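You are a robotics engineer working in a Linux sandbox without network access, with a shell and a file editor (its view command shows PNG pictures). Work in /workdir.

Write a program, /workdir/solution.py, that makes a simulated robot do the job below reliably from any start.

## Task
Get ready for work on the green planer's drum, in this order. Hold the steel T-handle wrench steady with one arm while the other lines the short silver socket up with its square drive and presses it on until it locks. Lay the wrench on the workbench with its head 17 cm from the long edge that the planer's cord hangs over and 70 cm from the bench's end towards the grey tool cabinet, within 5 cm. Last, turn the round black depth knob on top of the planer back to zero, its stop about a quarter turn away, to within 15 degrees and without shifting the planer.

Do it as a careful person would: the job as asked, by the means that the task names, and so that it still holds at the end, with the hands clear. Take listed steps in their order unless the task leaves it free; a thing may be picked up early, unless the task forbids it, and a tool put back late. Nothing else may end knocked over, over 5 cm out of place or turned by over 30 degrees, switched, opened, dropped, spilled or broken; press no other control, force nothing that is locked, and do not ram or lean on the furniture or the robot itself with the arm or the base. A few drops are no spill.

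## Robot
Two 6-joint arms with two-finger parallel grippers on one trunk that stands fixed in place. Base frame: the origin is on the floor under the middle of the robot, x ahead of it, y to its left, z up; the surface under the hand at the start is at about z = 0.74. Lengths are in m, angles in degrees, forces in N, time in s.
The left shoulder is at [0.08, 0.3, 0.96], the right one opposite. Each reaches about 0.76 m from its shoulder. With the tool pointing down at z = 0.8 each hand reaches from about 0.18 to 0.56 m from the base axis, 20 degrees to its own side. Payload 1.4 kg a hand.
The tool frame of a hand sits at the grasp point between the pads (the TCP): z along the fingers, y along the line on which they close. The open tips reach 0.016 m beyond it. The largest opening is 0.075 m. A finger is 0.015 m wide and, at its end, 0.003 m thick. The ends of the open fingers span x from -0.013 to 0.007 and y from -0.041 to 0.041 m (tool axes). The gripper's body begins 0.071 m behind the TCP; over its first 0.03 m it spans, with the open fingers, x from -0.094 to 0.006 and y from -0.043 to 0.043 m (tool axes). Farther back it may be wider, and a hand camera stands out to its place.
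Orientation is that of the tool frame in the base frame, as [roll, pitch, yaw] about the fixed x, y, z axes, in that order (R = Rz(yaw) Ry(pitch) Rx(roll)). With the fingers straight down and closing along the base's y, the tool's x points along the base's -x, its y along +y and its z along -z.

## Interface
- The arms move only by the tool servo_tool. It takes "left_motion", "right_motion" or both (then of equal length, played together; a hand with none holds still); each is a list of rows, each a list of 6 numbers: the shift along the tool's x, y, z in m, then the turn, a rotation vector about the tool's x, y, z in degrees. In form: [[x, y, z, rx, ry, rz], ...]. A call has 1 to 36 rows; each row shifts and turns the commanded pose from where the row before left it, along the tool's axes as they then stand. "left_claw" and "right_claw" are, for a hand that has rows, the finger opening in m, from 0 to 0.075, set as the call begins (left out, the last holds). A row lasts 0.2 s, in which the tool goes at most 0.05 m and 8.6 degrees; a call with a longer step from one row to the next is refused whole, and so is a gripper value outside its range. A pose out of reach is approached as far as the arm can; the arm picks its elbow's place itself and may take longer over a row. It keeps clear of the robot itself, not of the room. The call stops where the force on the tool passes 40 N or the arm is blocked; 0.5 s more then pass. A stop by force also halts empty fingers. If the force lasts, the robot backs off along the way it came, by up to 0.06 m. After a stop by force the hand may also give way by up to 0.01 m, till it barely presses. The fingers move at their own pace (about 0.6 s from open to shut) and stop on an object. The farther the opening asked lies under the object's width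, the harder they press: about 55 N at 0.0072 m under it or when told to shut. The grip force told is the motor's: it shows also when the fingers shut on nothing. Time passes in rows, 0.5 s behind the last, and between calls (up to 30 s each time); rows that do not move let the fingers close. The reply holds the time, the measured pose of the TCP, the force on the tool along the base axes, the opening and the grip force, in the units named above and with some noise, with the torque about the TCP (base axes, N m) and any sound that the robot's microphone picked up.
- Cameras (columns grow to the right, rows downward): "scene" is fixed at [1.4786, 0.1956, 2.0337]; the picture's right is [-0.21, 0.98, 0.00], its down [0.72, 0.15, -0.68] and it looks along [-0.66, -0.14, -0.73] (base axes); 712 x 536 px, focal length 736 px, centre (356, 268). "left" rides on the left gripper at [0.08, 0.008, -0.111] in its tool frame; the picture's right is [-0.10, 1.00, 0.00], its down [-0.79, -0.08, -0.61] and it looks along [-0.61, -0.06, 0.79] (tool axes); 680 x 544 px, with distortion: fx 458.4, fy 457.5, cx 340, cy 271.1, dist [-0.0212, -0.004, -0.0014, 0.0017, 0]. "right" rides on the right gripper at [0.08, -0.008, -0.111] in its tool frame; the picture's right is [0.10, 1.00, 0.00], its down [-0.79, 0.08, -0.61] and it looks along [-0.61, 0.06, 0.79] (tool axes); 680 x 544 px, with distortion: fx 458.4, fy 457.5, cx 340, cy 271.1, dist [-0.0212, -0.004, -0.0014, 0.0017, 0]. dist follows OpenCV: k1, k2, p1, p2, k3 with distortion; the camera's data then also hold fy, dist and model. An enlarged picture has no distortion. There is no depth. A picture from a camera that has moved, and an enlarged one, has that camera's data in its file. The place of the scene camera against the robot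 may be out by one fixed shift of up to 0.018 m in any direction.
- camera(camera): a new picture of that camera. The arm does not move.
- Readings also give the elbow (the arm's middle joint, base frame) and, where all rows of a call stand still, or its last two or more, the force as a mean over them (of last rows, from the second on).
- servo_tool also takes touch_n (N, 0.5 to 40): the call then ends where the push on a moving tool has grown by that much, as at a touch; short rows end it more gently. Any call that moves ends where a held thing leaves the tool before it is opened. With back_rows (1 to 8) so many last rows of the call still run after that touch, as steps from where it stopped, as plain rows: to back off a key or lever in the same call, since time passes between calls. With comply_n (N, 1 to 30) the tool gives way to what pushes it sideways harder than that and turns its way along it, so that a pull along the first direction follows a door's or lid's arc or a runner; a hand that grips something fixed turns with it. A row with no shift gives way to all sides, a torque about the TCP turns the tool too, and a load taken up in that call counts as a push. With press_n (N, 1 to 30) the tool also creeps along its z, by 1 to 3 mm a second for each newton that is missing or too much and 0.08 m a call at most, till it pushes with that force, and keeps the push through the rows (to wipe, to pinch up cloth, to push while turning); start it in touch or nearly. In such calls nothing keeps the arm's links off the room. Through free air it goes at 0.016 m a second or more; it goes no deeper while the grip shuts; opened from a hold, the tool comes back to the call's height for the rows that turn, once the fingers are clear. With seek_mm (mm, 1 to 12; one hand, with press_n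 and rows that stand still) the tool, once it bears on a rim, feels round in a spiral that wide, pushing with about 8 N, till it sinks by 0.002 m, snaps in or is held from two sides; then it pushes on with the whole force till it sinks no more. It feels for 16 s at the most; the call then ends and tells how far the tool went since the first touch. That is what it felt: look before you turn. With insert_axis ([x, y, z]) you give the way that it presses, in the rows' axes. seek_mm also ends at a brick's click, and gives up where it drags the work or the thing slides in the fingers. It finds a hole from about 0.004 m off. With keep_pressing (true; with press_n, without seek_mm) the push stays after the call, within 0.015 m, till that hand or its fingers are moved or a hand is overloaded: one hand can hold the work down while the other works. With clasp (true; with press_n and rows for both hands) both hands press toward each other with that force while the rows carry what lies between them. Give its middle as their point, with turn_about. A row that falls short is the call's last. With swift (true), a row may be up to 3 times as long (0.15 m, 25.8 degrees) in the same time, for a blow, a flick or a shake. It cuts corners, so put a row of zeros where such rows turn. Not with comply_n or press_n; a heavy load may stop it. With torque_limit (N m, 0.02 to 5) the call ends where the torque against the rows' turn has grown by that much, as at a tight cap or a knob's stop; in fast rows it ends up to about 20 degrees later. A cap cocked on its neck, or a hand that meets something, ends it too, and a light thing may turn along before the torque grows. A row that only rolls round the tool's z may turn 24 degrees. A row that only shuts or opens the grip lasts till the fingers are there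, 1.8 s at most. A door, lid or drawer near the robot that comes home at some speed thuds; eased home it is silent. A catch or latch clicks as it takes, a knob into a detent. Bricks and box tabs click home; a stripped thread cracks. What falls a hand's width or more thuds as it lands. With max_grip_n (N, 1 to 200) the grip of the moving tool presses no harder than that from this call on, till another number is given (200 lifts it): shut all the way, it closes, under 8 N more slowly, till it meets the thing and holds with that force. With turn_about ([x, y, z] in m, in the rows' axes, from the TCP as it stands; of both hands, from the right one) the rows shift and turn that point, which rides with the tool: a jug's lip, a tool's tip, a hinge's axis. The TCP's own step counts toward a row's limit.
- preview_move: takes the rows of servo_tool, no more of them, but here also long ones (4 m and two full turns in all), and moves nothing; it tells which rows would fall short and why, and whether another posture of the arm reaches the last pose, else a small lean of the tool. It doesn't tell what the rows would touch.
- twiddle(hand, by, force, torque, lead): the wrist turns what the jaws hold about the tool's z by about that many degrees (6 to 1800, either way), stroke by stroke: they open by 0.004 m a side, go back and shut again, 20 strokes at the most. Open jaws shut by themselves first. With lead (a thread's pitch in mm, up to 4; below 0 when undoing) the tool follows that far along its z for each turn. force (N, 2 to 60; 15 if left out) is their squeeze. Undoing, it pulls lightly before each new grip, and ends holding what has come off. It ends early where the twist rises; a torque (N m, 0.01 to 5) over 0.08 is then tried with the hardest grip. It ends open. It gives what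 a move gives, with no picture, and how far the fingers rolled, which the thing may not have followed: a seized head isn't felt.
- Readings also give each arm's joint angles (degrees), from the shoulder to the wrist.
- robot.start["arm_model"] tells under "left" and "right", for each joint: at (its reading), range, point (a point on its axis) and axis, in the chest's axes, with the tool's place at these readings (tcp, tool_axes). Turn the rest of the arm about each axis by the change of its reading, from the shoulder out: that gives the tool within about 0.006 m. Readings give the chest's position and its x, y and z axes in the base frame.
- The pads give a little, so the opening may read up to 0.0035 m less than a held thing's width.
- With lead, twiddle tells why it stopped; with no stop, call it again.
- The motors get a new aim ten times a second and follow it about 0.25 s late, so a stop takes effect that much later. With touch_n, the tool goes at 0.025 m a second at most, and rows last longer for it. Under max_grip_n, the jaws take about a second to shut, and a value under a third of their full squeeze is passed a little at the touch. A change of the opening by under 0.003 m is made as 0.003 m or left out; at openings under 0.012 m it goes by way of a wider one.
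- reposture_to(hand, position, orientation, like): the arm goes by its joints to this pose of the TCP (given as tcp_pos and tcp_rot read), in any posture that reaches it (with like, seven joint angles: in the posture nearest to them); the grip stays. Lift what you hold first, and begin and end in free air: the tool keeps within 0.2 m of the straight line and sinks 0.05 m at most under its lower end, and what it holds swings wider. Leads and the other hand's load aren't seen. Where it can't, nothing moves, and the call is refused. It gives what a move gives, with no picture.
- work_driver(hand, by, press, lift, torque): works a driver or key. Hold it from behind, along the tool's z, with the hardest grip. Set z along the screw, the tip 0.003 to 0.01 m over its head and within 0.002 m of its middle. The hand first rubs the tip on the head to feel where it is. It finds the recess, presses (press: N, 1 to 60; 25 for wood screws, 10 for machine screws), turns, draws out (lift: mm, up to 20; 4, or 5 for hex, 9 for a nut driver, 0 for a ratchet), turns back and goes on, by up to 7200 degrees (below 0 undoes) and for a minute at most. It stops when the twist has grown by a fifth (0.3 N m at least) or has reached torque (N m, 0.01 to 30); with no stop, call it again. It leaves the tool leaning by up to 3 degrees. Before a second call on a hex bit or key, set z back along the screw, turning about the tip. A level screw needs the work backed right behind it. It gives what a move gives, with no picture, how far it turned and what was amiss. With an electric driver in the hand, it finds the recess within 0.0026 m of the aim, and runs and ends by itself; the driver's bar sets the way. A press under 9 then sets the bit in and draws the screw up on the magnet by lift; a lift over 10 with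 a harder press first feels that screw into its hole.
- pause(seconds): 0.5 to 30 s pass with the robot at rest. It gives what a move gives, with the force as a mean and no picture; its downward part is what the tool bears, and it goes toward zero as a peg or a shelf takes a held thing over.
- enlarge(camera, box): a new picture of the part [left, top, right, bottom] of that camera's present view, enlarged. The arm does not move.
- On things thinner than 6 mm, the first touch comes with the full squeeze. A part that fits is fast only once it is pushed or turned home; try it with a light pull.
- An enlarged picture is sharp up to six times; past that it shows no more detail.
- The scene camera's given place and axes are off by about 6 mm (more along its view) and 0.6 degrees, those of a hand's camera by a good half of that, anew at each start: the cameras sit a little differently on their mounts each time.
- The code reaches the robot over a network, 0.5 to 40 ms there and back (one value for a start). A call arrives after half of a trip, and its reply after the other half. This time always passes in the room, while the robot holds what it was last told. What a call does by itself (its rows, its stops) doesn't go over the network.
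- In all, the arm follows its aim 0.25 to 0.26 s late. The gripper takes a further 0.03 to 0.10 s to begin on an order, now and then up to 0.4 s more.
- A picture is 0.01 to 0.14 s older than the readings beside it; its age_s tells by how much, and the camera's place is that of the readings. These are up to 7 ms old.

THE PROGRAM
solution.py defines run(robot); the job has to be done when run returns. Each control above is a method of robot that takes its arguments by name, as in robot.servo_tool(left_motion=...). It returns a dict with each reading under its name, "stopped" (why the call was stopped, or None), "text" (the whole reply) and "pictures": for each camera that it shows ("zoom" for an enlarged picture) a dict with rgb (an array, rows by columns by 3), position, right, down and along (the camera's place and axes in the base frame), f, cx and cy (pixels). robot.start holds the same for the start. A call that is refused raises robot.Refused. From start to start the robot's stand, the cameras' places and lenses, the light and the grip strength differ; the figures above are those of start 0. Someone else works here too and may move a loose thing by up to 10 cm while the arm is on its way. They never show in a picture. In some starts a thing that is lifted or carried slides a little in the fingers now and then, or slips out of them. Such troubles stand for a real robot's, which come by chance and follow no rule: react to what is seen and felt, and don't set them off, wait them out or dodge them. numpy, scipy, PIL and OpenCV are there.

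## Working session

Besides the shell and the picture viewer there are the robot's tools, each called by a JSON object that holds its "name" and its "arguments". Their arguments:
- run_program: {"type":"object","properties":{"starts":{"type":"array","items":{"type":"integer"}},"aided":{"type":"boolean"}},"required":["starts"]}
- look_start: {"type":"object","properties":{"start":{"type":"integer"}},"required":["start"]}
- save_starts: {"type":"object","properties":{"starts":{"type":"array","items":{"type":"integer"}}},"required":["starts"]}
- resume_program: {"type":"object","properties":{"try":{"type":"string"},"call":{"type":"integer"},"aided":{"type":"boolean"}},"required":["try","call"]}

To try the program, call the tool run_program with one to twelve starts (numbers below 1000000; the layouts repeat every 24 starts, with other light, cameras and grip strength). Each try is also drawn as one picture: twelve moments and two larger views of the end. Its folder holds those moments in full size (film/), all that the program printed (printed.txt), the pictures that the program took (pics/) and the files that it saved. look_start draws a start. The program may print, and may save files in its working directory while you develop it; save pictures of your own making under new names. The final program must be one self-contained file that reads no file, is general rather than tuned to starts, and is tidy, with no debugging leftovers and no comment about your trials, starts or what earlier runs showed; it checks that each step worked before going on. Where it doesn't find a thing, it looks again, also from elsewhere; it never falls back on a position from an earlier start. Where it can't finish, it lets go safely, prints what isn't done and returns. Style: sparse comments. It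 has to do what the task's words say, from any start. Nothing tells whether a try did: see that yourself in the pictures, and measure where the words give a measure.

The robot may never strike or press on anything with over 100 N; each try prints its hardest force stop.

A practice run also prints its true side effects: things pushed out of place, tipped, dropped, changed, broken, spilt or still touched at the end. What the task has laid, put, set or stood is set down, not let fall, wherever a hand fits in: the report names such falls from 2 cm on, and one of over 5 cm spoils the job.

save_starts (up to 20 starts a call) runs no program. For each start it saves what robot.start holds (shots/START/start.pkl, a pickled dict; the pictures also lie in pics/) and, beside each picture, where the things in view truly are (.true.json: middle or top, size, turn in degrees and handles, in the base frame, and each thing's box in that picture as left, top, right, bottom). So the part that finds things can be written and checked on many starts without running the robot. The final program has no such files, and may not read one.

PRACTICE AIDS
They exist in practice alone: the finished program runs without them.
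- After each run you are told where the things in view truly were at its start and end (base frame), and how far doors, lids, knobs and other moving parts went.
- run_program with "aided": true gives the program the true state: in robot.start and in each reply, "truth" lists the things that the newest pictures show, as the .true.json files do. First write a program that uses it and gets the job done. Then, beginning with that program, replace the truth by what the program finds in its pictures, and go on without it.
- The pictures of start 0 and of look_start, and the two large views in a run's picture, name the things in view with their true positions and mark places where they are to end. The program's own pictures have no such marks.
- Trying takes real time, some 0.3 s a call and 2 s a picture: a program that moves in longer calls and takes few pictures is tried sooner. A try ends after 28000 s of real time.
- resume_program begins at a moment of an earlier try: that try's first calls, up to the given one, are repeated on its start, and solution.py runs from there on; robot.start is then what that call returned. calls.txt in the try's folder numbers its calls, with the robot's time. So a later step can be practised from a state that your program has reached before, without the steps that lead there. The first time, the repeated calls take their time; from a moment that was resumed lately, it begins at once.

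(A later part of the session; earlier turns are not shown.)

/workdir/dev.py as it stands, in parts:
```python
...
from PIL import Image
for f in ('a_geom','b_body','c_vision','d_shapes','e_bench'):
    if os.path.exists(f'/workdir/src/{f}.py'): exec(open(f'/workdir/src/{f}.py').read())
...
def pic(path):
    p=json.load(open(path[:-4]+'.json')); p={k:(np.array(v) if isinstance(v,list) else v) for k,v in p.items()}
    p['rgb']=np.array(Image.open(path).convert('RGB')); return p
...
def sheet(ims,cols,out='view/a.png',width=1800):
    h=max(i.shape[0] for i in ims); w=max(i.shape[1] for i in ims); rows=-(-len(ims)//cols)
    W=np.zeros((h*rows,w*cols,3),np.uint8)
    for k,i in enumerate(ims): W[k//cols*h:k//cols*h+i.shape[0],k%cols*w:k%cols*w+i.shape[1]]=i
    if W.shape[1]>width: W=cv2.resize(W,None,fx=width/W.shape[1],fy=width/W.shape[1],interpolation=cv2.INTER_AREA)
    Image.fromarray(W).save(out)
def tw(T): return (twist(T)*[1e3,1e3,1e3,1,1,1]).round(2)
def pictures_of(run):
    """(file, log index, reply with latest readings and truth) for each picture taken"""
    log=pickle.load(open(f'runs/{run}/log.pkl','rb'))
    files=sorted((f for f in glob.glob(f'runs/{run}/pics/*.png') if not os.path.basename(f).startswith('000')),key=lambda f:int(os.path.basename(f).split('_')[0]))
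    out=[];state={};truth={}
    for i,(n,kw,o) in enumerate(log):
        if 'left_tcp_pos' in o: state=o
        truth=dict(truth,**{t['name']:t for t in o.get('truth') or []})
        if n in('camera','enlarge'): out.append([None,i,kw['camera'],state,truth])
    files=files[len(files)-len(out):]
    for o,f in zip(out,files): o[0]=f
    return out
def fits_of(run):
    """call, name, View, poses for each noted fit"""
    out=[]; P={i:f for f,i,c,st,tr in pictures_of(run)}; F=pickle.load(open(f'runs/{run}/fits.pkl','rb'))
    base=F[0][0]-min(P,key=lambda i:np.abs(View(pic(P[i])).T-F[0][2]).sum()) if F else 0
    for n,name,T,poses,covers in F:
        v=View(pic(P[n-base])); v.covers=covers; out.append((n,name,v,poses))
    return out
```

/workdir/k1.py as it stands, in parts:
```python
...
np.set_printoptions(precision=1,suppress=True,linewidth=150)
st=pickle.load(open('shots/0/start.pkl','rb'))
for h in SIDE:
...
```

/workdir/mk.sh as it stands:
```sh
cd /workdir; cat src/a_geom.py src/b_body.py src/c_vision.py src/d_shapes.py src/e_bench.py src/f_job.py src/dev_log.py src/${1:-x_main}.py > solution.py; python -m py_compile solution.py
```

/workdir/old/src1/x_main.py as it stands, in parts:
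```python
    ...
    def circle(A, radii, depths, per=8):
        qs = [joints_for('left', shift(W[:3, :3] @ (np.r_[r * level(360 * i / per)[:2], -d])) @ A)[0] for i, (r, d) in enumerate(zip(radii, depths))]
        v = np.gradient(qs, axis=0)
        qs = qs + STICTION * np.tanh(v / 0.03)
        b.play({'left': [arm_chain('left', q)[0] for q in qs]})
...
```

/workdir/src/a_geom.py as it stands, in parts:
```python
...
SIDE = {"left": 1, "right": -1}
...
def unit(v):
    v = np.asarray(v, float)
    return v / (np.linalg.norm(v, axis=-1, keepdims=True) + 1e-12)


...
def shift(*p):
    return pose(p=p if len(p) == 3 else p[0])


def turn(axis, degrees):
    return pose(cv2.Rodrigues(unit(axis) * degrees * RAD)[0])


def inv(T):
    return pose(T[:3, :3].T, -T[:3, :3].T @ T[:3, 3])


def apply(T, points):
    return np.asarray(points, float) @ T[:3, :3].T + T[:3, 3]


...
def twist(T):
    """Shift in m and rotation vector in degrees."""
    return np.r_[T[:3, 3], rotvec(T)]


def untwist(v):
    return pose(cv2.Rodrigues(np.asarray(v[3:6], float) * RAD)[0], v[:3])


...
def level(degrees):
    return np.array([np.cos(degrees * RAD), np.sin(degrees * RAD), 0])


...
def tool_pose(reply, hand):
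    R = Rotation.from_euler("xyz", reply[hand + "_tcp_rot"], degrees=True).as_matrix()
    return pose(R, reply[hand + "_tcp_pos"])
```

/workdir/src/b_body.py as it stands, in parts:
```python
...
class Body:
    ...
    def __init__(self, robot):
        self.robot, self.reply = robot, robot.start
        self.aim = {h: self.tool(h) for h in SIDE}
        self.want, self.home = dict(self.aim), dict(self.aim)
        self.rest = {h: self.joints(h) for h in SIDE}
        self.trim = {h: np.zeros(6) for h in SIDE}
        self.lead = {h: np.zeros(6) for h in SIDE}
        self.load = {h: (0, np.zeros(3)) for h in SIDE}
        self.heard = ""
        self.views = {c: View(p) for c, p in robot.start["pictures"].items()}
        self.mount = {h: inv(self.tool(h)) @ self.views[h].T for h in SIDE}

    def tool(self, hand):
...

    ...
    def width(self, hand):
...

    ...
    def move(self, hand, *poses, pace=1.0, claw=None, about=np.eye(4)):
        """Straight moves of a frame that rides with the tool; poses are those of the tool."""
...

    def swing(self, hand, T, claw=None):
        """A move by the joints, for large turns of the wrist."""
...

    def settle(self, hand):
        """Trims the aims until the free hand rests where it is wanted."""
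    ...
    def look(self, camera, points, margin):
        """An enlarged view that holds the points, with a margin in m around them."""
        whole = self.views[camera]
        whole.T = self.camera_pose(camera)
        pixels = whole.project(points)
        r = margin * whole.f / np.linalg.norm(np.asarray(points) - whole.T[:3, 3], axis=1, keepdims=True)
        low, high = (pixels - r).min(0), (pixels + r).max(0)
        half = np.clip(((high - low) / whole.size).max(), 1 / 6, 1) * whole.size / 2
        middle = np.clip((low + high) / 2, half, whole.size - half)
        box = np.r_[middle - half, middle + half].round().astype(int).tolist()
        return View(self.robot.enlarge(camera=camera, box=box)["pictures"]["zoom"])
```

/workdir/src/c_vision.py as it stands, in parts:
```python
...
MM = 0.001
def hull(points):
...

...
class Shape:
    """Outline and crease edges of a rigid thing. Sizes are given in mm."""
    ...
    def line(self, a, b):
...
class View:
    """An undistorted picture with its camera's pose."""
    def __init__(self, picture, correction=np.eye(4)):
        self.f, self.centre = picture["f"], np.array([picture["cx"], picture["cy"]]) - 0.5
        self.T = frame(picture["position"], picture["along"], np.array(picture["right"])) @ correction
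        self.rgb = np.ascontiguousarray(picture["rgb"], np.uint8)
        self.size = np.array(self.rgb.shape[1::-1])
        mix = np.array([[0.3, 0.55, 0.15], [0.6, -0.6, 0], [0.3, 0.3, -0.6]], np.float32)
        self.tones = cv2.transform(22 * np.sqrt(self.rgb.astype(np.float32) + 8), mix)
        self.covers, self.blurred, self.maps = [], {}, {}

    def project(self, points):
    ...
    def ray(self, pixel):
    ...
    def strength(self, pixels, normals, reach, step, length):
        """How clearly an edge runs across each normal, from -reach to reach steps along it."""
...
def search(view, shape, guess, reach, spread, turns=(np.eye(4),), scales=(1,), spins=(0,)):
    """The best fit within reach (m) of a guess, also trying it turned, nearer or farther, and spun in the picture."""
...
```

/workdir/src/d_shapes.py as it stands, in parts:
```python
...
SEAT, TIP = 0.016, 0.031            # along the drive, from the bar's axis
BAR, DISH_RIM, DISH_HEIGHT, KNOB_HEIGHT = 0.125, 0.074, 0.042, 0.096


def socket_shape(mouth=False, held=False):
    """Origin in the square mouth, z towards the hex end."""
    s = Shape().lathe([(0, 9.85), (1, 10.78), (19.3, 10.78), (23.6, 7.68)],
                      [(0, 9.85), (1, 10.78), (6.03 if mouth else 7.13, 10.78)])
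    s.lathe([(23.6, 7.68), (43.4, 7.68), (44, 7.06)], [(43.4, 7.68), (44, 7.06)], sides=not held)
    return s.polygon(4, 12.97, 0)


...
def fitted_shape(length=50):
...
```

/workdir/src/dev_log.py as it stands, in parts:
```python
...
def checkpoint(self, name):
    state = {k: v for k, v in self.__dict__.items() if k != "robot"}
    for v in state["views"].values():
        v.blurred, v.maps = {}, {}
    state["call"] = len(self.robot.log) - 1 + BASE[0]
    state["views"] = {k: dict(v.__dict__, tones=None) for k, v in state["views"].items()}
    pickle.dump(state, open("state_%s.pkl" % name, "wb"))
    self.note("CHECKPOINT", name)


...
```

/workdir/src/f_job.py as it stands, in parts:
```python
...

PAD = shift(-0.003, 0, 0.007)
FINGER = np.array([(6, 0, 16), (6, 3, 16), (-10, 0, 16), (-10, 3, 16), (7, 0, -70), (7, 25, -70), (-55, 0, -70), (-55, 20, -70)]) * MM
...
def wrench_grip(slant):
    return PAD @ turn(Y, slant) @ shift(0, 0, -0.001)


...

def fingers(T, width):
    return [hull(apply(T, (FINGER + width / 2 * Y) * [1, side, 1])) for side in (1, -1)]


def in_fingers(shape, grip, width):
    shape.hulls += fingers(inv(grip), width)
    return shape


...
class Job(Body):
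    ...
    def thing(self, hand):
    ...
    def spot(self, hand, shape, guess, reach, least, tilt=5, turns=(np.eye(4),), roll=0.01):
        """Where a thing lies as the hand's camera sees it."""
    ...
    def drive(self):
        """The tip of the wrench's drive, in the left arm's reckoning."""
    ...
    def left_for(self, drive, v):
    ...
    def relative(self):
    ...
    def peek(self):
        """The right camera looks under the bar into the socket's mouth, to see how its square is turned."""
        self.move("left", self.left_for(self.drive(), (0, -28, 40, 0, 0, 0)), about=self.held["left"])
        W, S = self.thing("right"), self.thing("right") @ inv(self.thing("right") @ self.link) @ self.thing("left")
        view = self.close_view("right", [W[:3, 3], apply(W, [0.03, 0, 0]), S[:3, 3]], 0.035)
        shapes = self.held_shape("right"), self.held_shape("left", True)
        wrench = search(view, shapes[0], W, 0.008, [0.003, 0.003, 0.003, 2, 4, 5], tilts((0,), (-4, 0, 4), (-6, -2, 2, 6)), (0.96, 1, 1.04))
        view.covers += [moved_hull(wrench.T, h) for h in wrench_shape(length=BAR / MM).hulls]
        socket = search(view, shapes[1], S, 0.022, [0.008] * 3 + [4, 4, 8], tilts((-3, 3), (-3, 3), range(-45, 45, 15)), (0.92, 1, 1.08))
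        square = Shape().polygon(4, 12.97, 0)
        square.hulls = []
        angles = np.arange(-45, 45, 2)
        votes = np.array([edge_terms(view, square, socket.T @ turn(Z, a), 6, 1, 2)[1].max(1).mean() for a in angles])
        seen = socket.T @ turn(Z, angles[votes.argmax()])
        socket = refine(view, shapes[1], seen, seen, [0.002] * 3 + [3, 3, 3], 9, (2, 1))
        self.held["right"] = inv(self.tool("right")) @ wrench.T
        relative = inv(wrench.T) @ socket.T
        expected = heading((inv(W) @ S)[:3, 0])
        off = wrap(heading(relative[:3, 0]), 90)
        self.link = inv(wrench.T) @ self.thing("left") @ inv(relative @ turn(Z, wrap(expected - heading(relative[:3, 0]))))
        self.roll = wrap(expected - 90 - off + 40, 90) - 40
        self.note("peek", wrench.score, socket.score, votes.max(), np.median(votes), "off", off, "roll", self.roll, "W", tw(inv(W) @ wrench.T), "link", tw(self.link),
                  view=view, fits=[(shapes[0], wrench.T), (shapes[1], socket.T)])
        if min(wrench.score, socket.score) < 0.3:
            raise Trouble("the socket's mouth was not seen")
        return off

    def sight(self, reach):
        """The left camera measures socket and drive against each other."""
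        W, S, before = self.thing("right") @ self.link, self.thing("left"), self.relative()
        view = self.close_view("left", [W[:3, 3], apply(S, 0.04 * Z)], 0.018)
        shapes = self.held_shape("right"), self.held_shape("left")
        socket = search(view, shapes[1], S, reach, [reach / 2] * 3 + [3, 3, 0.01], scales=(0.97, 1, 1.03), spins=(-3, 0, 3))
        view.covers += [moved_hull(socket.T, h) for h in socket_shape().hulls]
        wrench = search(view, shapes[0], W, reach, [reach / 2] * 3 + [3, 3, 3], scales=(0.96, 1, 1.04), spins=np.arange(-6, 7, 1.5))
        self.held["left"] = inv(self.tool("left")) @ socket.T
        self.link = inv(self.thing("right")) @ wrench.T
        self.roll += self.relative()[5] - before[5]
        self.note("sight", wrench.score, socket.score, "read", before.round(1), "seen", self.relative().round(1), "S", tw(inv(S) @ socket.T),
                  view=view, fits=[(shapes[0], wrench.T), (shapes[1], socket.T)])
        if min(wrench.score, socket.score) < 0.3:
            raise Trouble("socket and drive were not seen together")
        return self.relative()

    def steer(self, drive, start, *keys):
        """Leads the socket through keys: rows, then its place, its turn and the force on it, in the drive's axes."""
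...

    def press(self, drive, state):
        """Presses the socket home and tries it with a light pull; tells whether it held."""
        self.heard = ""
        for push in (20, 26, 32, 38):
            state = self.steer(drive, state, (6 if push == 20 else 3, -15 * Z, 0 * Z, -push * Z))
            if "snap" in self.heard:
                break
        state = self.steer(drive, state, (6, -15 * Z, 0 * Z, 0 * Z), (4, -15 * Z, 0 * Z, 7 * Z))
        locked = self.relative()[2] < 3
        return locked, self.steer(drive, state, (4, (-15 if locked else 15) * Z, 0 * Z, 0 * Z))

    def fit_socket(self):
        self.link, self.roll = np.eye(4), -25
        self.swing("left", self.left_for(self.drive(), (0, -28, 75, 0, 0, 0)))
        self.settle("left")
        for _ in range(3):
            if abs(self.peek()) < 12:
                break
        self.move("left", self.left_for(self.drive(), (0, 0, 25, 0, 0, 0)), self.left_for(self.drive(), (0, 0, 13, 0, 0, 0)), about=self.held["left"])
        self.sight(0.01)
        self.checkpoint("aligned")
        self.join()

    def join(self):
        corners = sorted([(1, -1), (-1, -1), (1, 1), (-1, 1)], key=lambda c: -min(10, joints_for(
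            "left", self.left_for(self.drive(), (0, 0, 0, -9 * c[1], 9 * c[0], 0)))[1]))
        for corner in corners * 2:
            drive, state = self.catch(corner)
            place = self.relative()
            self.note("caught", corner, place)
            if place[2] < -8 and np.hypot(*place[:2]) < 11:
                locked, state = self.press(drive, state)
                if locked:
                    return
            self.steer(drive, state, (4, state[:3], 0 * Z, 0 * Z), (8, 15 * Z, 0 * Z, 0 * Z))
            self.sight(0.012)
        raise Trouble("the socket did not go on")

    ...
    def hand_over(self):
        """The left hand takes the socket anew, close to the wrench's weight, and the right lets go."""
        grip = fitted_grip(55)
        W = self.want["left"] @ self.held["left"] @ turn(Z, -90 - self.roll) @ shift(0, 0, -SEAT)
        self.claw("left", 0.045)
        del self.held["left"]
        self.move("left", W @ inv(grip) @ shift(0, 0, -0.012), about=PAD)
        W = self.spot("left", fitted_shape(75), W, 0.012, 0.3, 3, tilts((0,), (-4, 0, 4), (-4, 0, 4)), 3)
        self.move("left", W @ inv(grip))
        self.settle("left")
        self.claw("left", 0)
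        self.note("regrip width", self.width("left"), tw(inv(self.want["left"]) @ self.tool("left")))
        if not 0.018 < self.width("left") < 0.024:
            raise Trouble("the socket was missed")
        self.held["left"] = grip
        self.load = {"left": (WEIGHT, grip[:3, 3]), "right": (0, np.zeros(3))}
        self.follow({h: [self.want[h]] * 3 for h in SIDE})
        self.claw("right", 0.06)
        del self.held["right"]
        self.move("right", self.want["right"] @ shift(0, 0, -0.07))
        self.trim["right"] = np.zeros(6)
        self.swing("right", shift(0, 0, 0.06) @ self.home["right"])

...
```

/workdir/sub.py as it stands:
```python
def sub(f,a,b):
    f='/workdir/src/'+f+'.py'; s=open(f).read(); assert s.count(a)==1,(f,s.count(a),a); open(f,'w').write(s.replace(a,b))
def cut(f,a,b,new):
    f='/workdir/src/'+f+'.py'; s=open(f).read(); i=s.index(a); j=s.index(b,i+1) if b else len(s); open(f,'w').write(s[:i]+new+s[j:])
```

View /workdir/view/a.png

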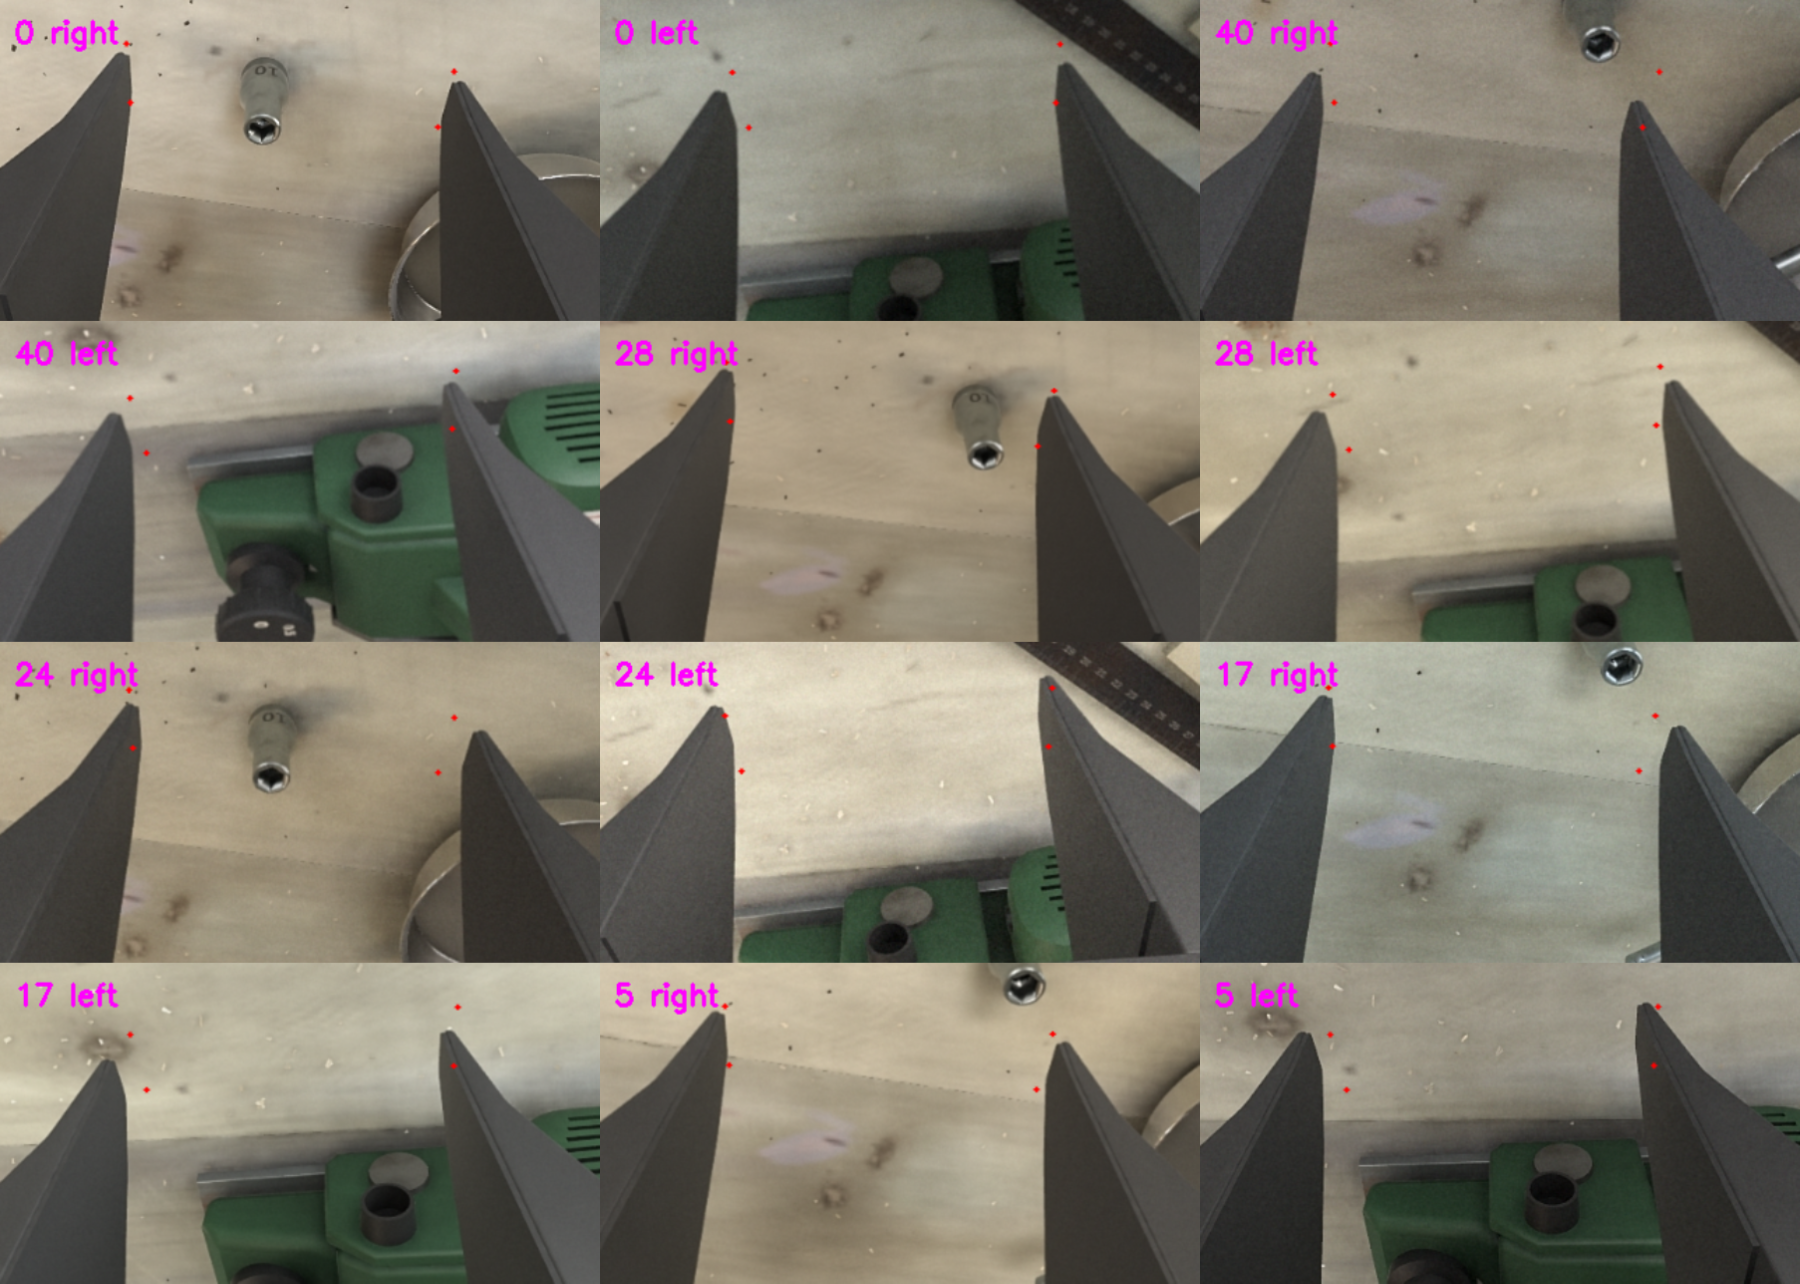

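```bash
cd /workdir; export OMP_NUM_THREADS=1; cat > t2.py <<'E'
exec(open('dev.py').read())
st=pickle.load(open(f'shots/0/start.pkl','rb')); p=st['pictures']['right']
im=(255*(p['rgb']/255.)**0.6).astype(np.uint8)
ims=[]
for x0 in (60,410):
    c=cv2.resize(im[190:470,x0:x0+220],None,fx=4,fy=4,interpolation=cv2.INTER_CUBIC)
    for x in range(0,220,20): cv2.line(c,(x*4+2,0),(x*4+2,12),(255,0,0),1); cv2.putText(c,str(x0+x),(x*4-10,26),0,.45,(255,0,0),1)
    for y in range(10,280,20): cv2.line(c,(0,y*4+2),(12,y*4+2),(255,0,0),1); cv2.putText(c,str(190+y),(14,y*4+6),0,.45,(255,0,0),1)
    for x in range(0,220,20):
        for y in range(10,280,20): cv2.circle(c,(x*4+2,y*4+2),1,(255,0,0),-1)
    ims.append(c)
sheet(ims,2)
E
python t2.py
```

```text
(no output)
```

View /workdir/view/a.png

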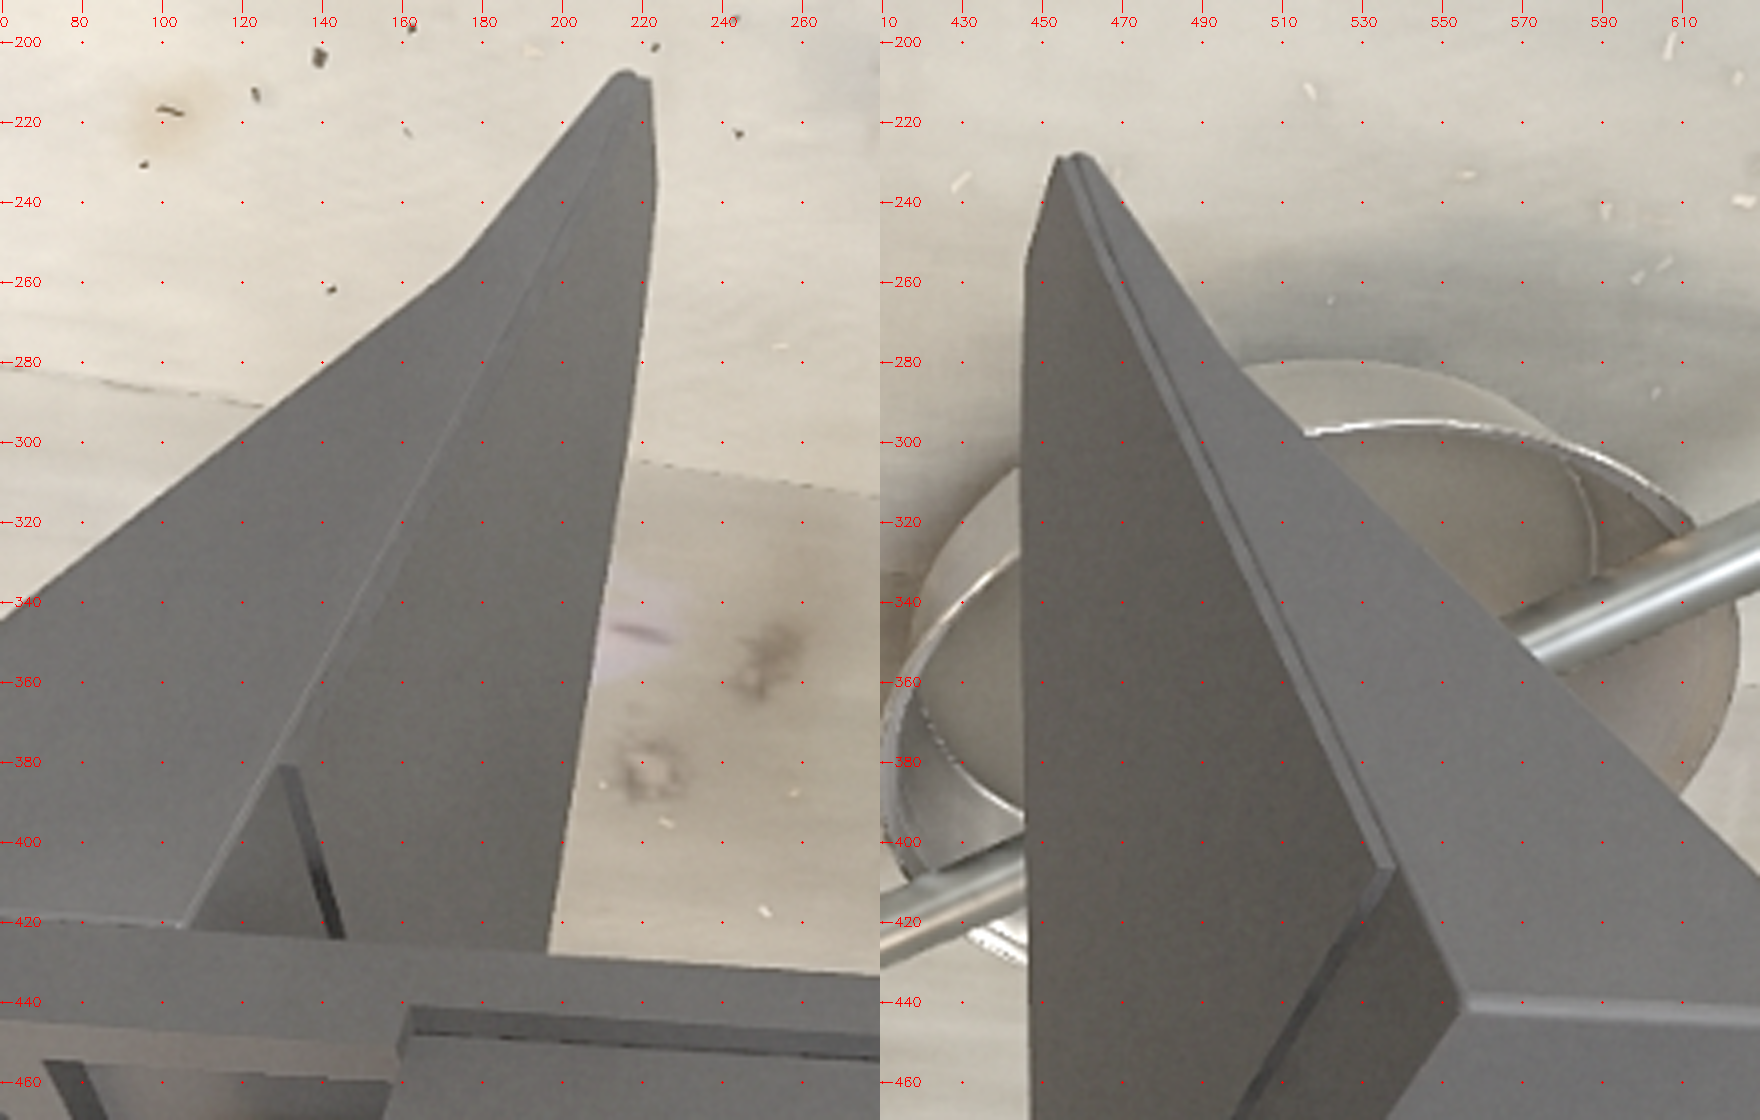

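```bash
cd /workdir; export OMP_NUM_THREADS=1; cat > /tmp/e2.py <<'E'
exec(open('/workdir/sub.py').read())
sub('c_vision','''        self.size = np.array''','''        if picture.get("dist") is not None:
            x, y, f = *self.centre, self.f
            self.rgb = cv2.undistort(self.rgb, np.array([[f, 0, x], [0, picture["fy"], y], [0, 0, 1]]), np.array(picture["dist"], float))
        self.size = np.array''')
E
python /tmp/e2.py; cat > t3.py <<'E'
exec(open('dev.py').read())
from scipy.optimize import least_squares
from scipy.sparse import lil_matrix
def load(n,h):
    st=pickle.load(open(f'shots/{n}/start.pkl','rb')); v=View(st['pictures'][h]); v.T=inv(tool_pose(st,h))@v.T
    return v
v=load(0,'right')
def onplane(px,axis,val):
    r=v.ray(px); o=v.T[:3,3]; return (o+r*(val*MM-o[axis])/r[axis])/MM
for s,inner,outer in ((-1,[(196.5,428),(223.5,237),(222,209)],[(212,210),(173,257),(60,344)]),(1,[(447,469),(446,256),(454,229)],[(462,229),(499,280),(629,408)])):
    print([onplane(p,1,37.5*s).round(1) for p in inner],[onplane(p,0,4).round(1) for p in outer])
E
python t3.py
```

```text
[array([-42.9, -37.5, -32.4]), array([ -8.4, -37.5,  17.2]), array([  2.1, -37.5,  17.7])] [array([  4. , -39.6,  13.5]), array([  4. , -44.4, -12. ]), array([  4. , -58.3, -44.6])]
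[array([-47. ,  37.5, -38.8]), array([-7.2, 37.5, 14.8]), array([ 3.7, 37.5, 14.9])] [array([ 4. , 40. , 14.7]), array([  4. ,  45.1, -10.9]), array([  4. ,  61.7, -51.9])]
```

```bash
cd /workdir; export OMP_NUM_THREADS=1; cat > t3.py <<'E'
exec(open('dev.py').read())
from scipy.optimize import least_squares
def load(n,h):
    st=pickle.load(open(f'shots/{n}/start.pkl','rb')); v=View(st['pictures'][h]); v.T=inv(tool_pose(st,h))@v.T
    return v
def corners(p):
    return np.array([(p[0],0,-30),(p[1],0,p[2]),(p[3],0,p[2]),(4,p[4],13),(4,p[5],p[6]),(4,p[7],-42)])
PAIRS=[(0,1),(1,2),(3,4),(4,5)]
def shape(p):
    s=Shape(); c=corners(p)+37.5*Y
    for side in (-1,1):
        for a,b in PAIRS: s.line(c[a]*[1,side,1],c[b]*[1,side,1])
    return s
p=np.array([-41,-7.8,16.2,3,2.5,7.2,-11.5,20])
views=[load(n,h) for n in range(72) for h in SIDE]
poses=[np.eye(4)]*len(views)
for it in range(3):
    t=time.time(); obs=[]; scores=[]
    for k,v in enumerate(views):
        f=search(v,shape(p),np.eye(4),0.014,[.006]*3+[.4]*3,scales=(.9,.95,1,1.05,1.1)); poses[k]=f.T; scores.append(f.score); v.maps={}
        c=corners(p)+37.5*Y; o=[]
        for side in (-1,1):
            for j,(a,b) in enumerate(PAIRS):
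                ts=np.linspace(.2,.8,3 if j==1 else 7); P=(c[a]+ts[:,None]*(c[b]-c[a]))*[1,side,1]*MM
                px=v.project(apply(f.T,P)); n=np.tile(unit(px[-1]-px[0])[::-1]*[1,-1],(len(px),1))
                st=v.strength(px,n,4,1,6); i=1+st[:,1:-1].argmax(1); r=np.arange(len(px)); A,B,C=(st[r,i+q] for q in (-1,0,1))
                m=i-4+np.clip((C-A)/(2*np.maximum(2*B-A-C,1e-3)),-1,1)
                o+=[(side,j,*(px[q]+m[q]*n[q])) for q in r if B[q]>.4]
        obs.append(np.array(o)); v.blurred={}
    def res1(p,T,v,o):
        c=corners(p)+37.5*Y; out=np.zeros(len(o))
        for side in (-1,1):
            q=v.project(apply(T,c*[1,side,1]*MM))
            for j,(a,b) in enumerate(PAIRS):
                m=(o[:,0]==side)&(o[:,1]==j); out[m]=(o[m,2:]-q[a])@(unit(q[b]-q[a])[::-1]*[1,-1])
        return out
    N=len(views); x=np.array([twist(T)*[1e3,1e3,1e3,1,1,1] for T in poses]); sd=np.array([4,4,4,.35,.35,.35])
    U=lambda y:untwist(y*[MM,MM,MM,1,1,1])
    for _ in range(3):
        H=np.zeros((8+6*N,)*2); g=np.zeros(8+6*N); R=[]
        for k,(v,o) in enumerate(zip(views,obs)):
            r=res1(p,U(x[k]),v,o); R+=list(r); w=1/(1+(r/.5)**2)/.5**2/3
            J=np.array([(res1(p+1e-3*e[:8],U(x[k]+1e-3*e[8:]),v,o)-r)/1e-3 for e in np.eye(14)]).T
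            idx=np.r_[0:8,8+6*k:14+6*k]; H[np.ix_(idx,idx)]+=(J.T*w)@J; g[idx]+=(J.T*w)@r
        H[8:,8:]+=np.diag(np.tile(sd**-2.,N)); g[8:]+=(x/sd**2).ravel()
        G=np.zeros((3,8+6*N))
        for a in range(3): G[a,8+a::6]=1
        H+=G.T@G; g+=G.T@(G[:,8:]@x.ravel())
        d=-np.linalg.solve(H+1e-6*np.eye(len(H)),g); p=p+d[:8]; x=x+d[8:].reshape(N,6)
    print(it,p.round(2),'res',np.median(np.abs(R)).round(2),'score',np.percentile(scores,[0,5,50]).round(2),'mean',x.mean(0),'sd',x.std(0),'max',np.abs(x).max(0),time.time()-t)
for n in (40,28,24,17): print(n,x[2*n],x[2*n+1])
print(x[::2].mean(0),x[1::2].mean(0))
E
python t3.py
```

```text
0 [-39.38  -7.21  15.03   3.     4.43   8.55  -9.58  22.26] res 0.22 score [0.65 0.67 0.72] mean [ 0.01 -0.05 -0.    0.13  0.01  0.22] sd [3.24 2.02 3.33 0.16 0.12 0.13] max [9.93 4.9  9.14 0.51 0.33 0.57] 26.446388721466064
1 [-39.4   -7.52  14.87   3.     4.46   8.52  -9.51  22.24] res 0.2 score [0.64 0.66 0.72] mean [ 0.01 -0.04 -0.    0.13 -0.    0.23] sd [3.24 2.02 3.33 0.17 0.13 0.12] max [9.9  4.88 9.19 0.53 0.34 0.57] 27.711154222488403
2 [-39.38  -7.62  14.83   3.     4.46   8.52  -9.51  22.24] res 0.21 score [0.64 0.66 0.72] mean [ 0.01 -0.04 -0.    0.12 -0.    0.23] sd [3.24 2.02 3.33 0.17 0.13 0.12] max [9.9  4.87 9.2  0.52 0.34 0.56] 28.85819721221924
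40 [-2.23 -2.6  -0.5   0.12  0.25  0.16] [-9.9  -3.57  4.05  0.1  -0.2   0.29]
28 [ 0.79 -0.42 -6.09 -0.11 -0.14  0.32] [-3.87  0.67  4.99  0.44  0.11  0.07]
24 [ 0.49 -1.75  6.18  0.03 -0.04  0.28] [ 0.56  3.54 -4.69  0.44  0.01 -0.04]
17 [-3.62 -4.22 -2.33  0.11  0.02  0.19] [ 2.24  2.27 -5.23  0.22 -0.3   0.14]
[-0.32  0.15  0.12  0.03  0.01  0.29] [ 0.33 -0.23 -0.12  0.21 -0.01  0.18]
```

```bash
cd /workdir; export OMP_NUM_THREADS=1; cat > /tmp/e3.py <<'E'
exec(open('/workdir/sub.py').read())
sub('b_body','''        self.mount = {h: inv(self.tool(h)) @ self.views[h].T for h in SIDE}
''','''        self.correction = {"scene": np.eye(4), **{h: self.calibrate(h) for h in SIDE}}
        self.mount = {h: inv(self.tool(h)) @ self.views[h].T @ self.correction[h] for h in SIDE}

    def calibrate(self, hand):
        """Corrects the given place of a hand's camera by where it sees its own fingers."""
        view, T = self.views[hand], self.tool(hand)
        fit = search(view, finger_shape(self.width(hand)), T, 0.014, [0.006] * 3 + [0.4] * 3, scales=np.linspace(0.9, 1.1, 5))
        return inv(view.T) @ T @ inv(fit.T) @ view.T if fit.score > 0.5 else np.eye(4)
''')
sub('b_body','["pictures"]["zoom"])','["pictures"]["zoom"], self.correction[camera])')
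sub('d_shapes','''def socket_shape''','''FINGER = np.array([(-39.4, 0, -30), (-7.6, 0, 14.8), (3, 0, 14.8), (4, 4.5, 13), (4, 8.5, -9.5), (4, 22.2, -42),
                   (4, 0, -42), (-8, 4.5, 13), (-39.4, 12, -30)])


def finger_shape(width):
    s = Shape()
    for side in (1, -1):
        corners = (FINGER + width / 2 / MM * Y) * [1, side, 1]
        for i in (0, 1, 3, 4):
            s.line(corners[i], corners[i + 1])
    return s


def fingers(T, width):
    return [hull(apply(T, (FINGER * MM + width / 2 * Y) * [1, side, 1])) for side in (1, -1)]


def socket_shape''')
sub('d_shapes','''KNOB_HEIGHT = 0.125, 0.074, 0.042, 0.096


FINGER''','''KNOB_HEIGHT = 0.125, 0.074, 0.042, 0.096
FINGER''')
cut('f_job','PAD = shift','WEIGHT','PAD = shift(-0.0045, 0, 0.007)\n')
cut('f_job','def fingers(T','def in_fingers','')
sub('f_job','PAD @ turn(Y, slant) @ shift(0, 0, -0.001)','PAD @ turn(Y, slant) @ shift(0, 0, 0.003)')
cut('f_job','    def press','    def join','''    def press(self, drive, state):
        """Presses the socket home and tries it with a light pull; tells whether it held."""
        self.heard = ""
        for push, wobble in ((20, 0), (24, 2), (29, 2), (34, 3)):
            keys = [(2, -15 * Z, wobble * level(a), -push * Z) for a in (0, 120, 240) if wobble]
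            state = self.steer(drive, state, *keys, (1 if wobble else 6, -15 * Z, 0 * Z, -push * Z))
            if "snap" in self.heard:
                break
        state = self.steer(drive, state, (6, -15 * Z, 0 * Z, 0 * Z))
        seat = self.relative()[2] * Z
        state = self.steer(drive, state, (4, seat, 0 * Z, 6 * Z))
        held = self.relative()[2] < seat[2] + 12 and "pop" not in self.heard
        state = self.steer(drive, state, (4, seat, 0 * Z, 0 * Z))
        return held and ("snap" in self.heard or self.sight(0.01)[2] < -14), state

    def fit_socket(self):
        self.link, self.roll = np.eye(4), -25
        self.swing("left", self.left_for(self.drive(), (0, 0, 75, 0, 0, 0)))
        self.move("left", self.left_for(self.drive(), (0, 0, 40, 0, 0, 0)))
        self.settle("left")
        self.sight(0.025)
        for _ in range(3):
            if abs(self.peek()) < 12:
                break
        self.move("left", self.left_for(self.drive(), (0, 0, 25, 0, 0, 0)), self.left_for(self.drive(), (0, 0, 13, 0, 0, 0)), about=self.held["left"])
        self.sight(0.01)
        self.checkpoint("aligned")
        self.join()

''')
sub('f_job','''        W, S, before = self.thing("right") @ self.link, self.thing("left"), self.relative()
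''','''        W, S, before = self.thing("right") @ self.link, self.thing("left"), self.relative()
''')
sub('f_job','socket = search(view, shapes[1], S, reach, [reach / 2] * 3 + [3, 3, 0.01]','socket = search(view, shapes[1], S, 0.008, [0.004] * 3 + [3, 3, 0.01]')
sub('f_job','''wrench = search(view, shapes[0], W, reach, [reach / 2] * 3 + [3, 3, 3], scales=(0.96, 1, 1.04), spins=np.arange(-6, 7, 1.5))''',
'''wrench = search(view, shapes[0], W, reach, [reach / 2] * 3 + [3, 3, 3], scales=1 + np.linspace(-4, 4, 5) * reach, spins=np.arange(-9, 10, 1.5))''')
sub('f_job','apply(S, 0.04 * Z)], 0.018)','apply(S, 0.04 * Z)], 0.01 + reach)')
sub('f_job','socket = search(view, shapes[1], S, 0.022, [0.008] * 3','socket = search(view, shapes[1], S, 0.012, [0.006] * 3')
sub('f_job','(0.92, 1, 1.08))','(0.95, 1, 1.05))')
sub('f_job','''        W = self.spot("left", fitted_shape(75), W, 0.012''','''        shape = in_fingers(fitted_shape(75), self.held["right"], self.width("right"))
        W = self.spot("left", shape, W, 0.012''')
sub('dev_log','''    state["views"] = {k: dict''','''    state["views"] = {k: dict''')
E
python /tmp/e3.py; python - <<'E'
s=open('/workdir/dev.py').read()
s=s.replace("""        v=View(pic(P[n-base])); v.covers""","""        v=View(pic(P[n-base])); v.T=T; v.covers""")
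open('/workdir/dev.py','w').write(s)
E
sh mk.sh
```

```text
(no output)
```

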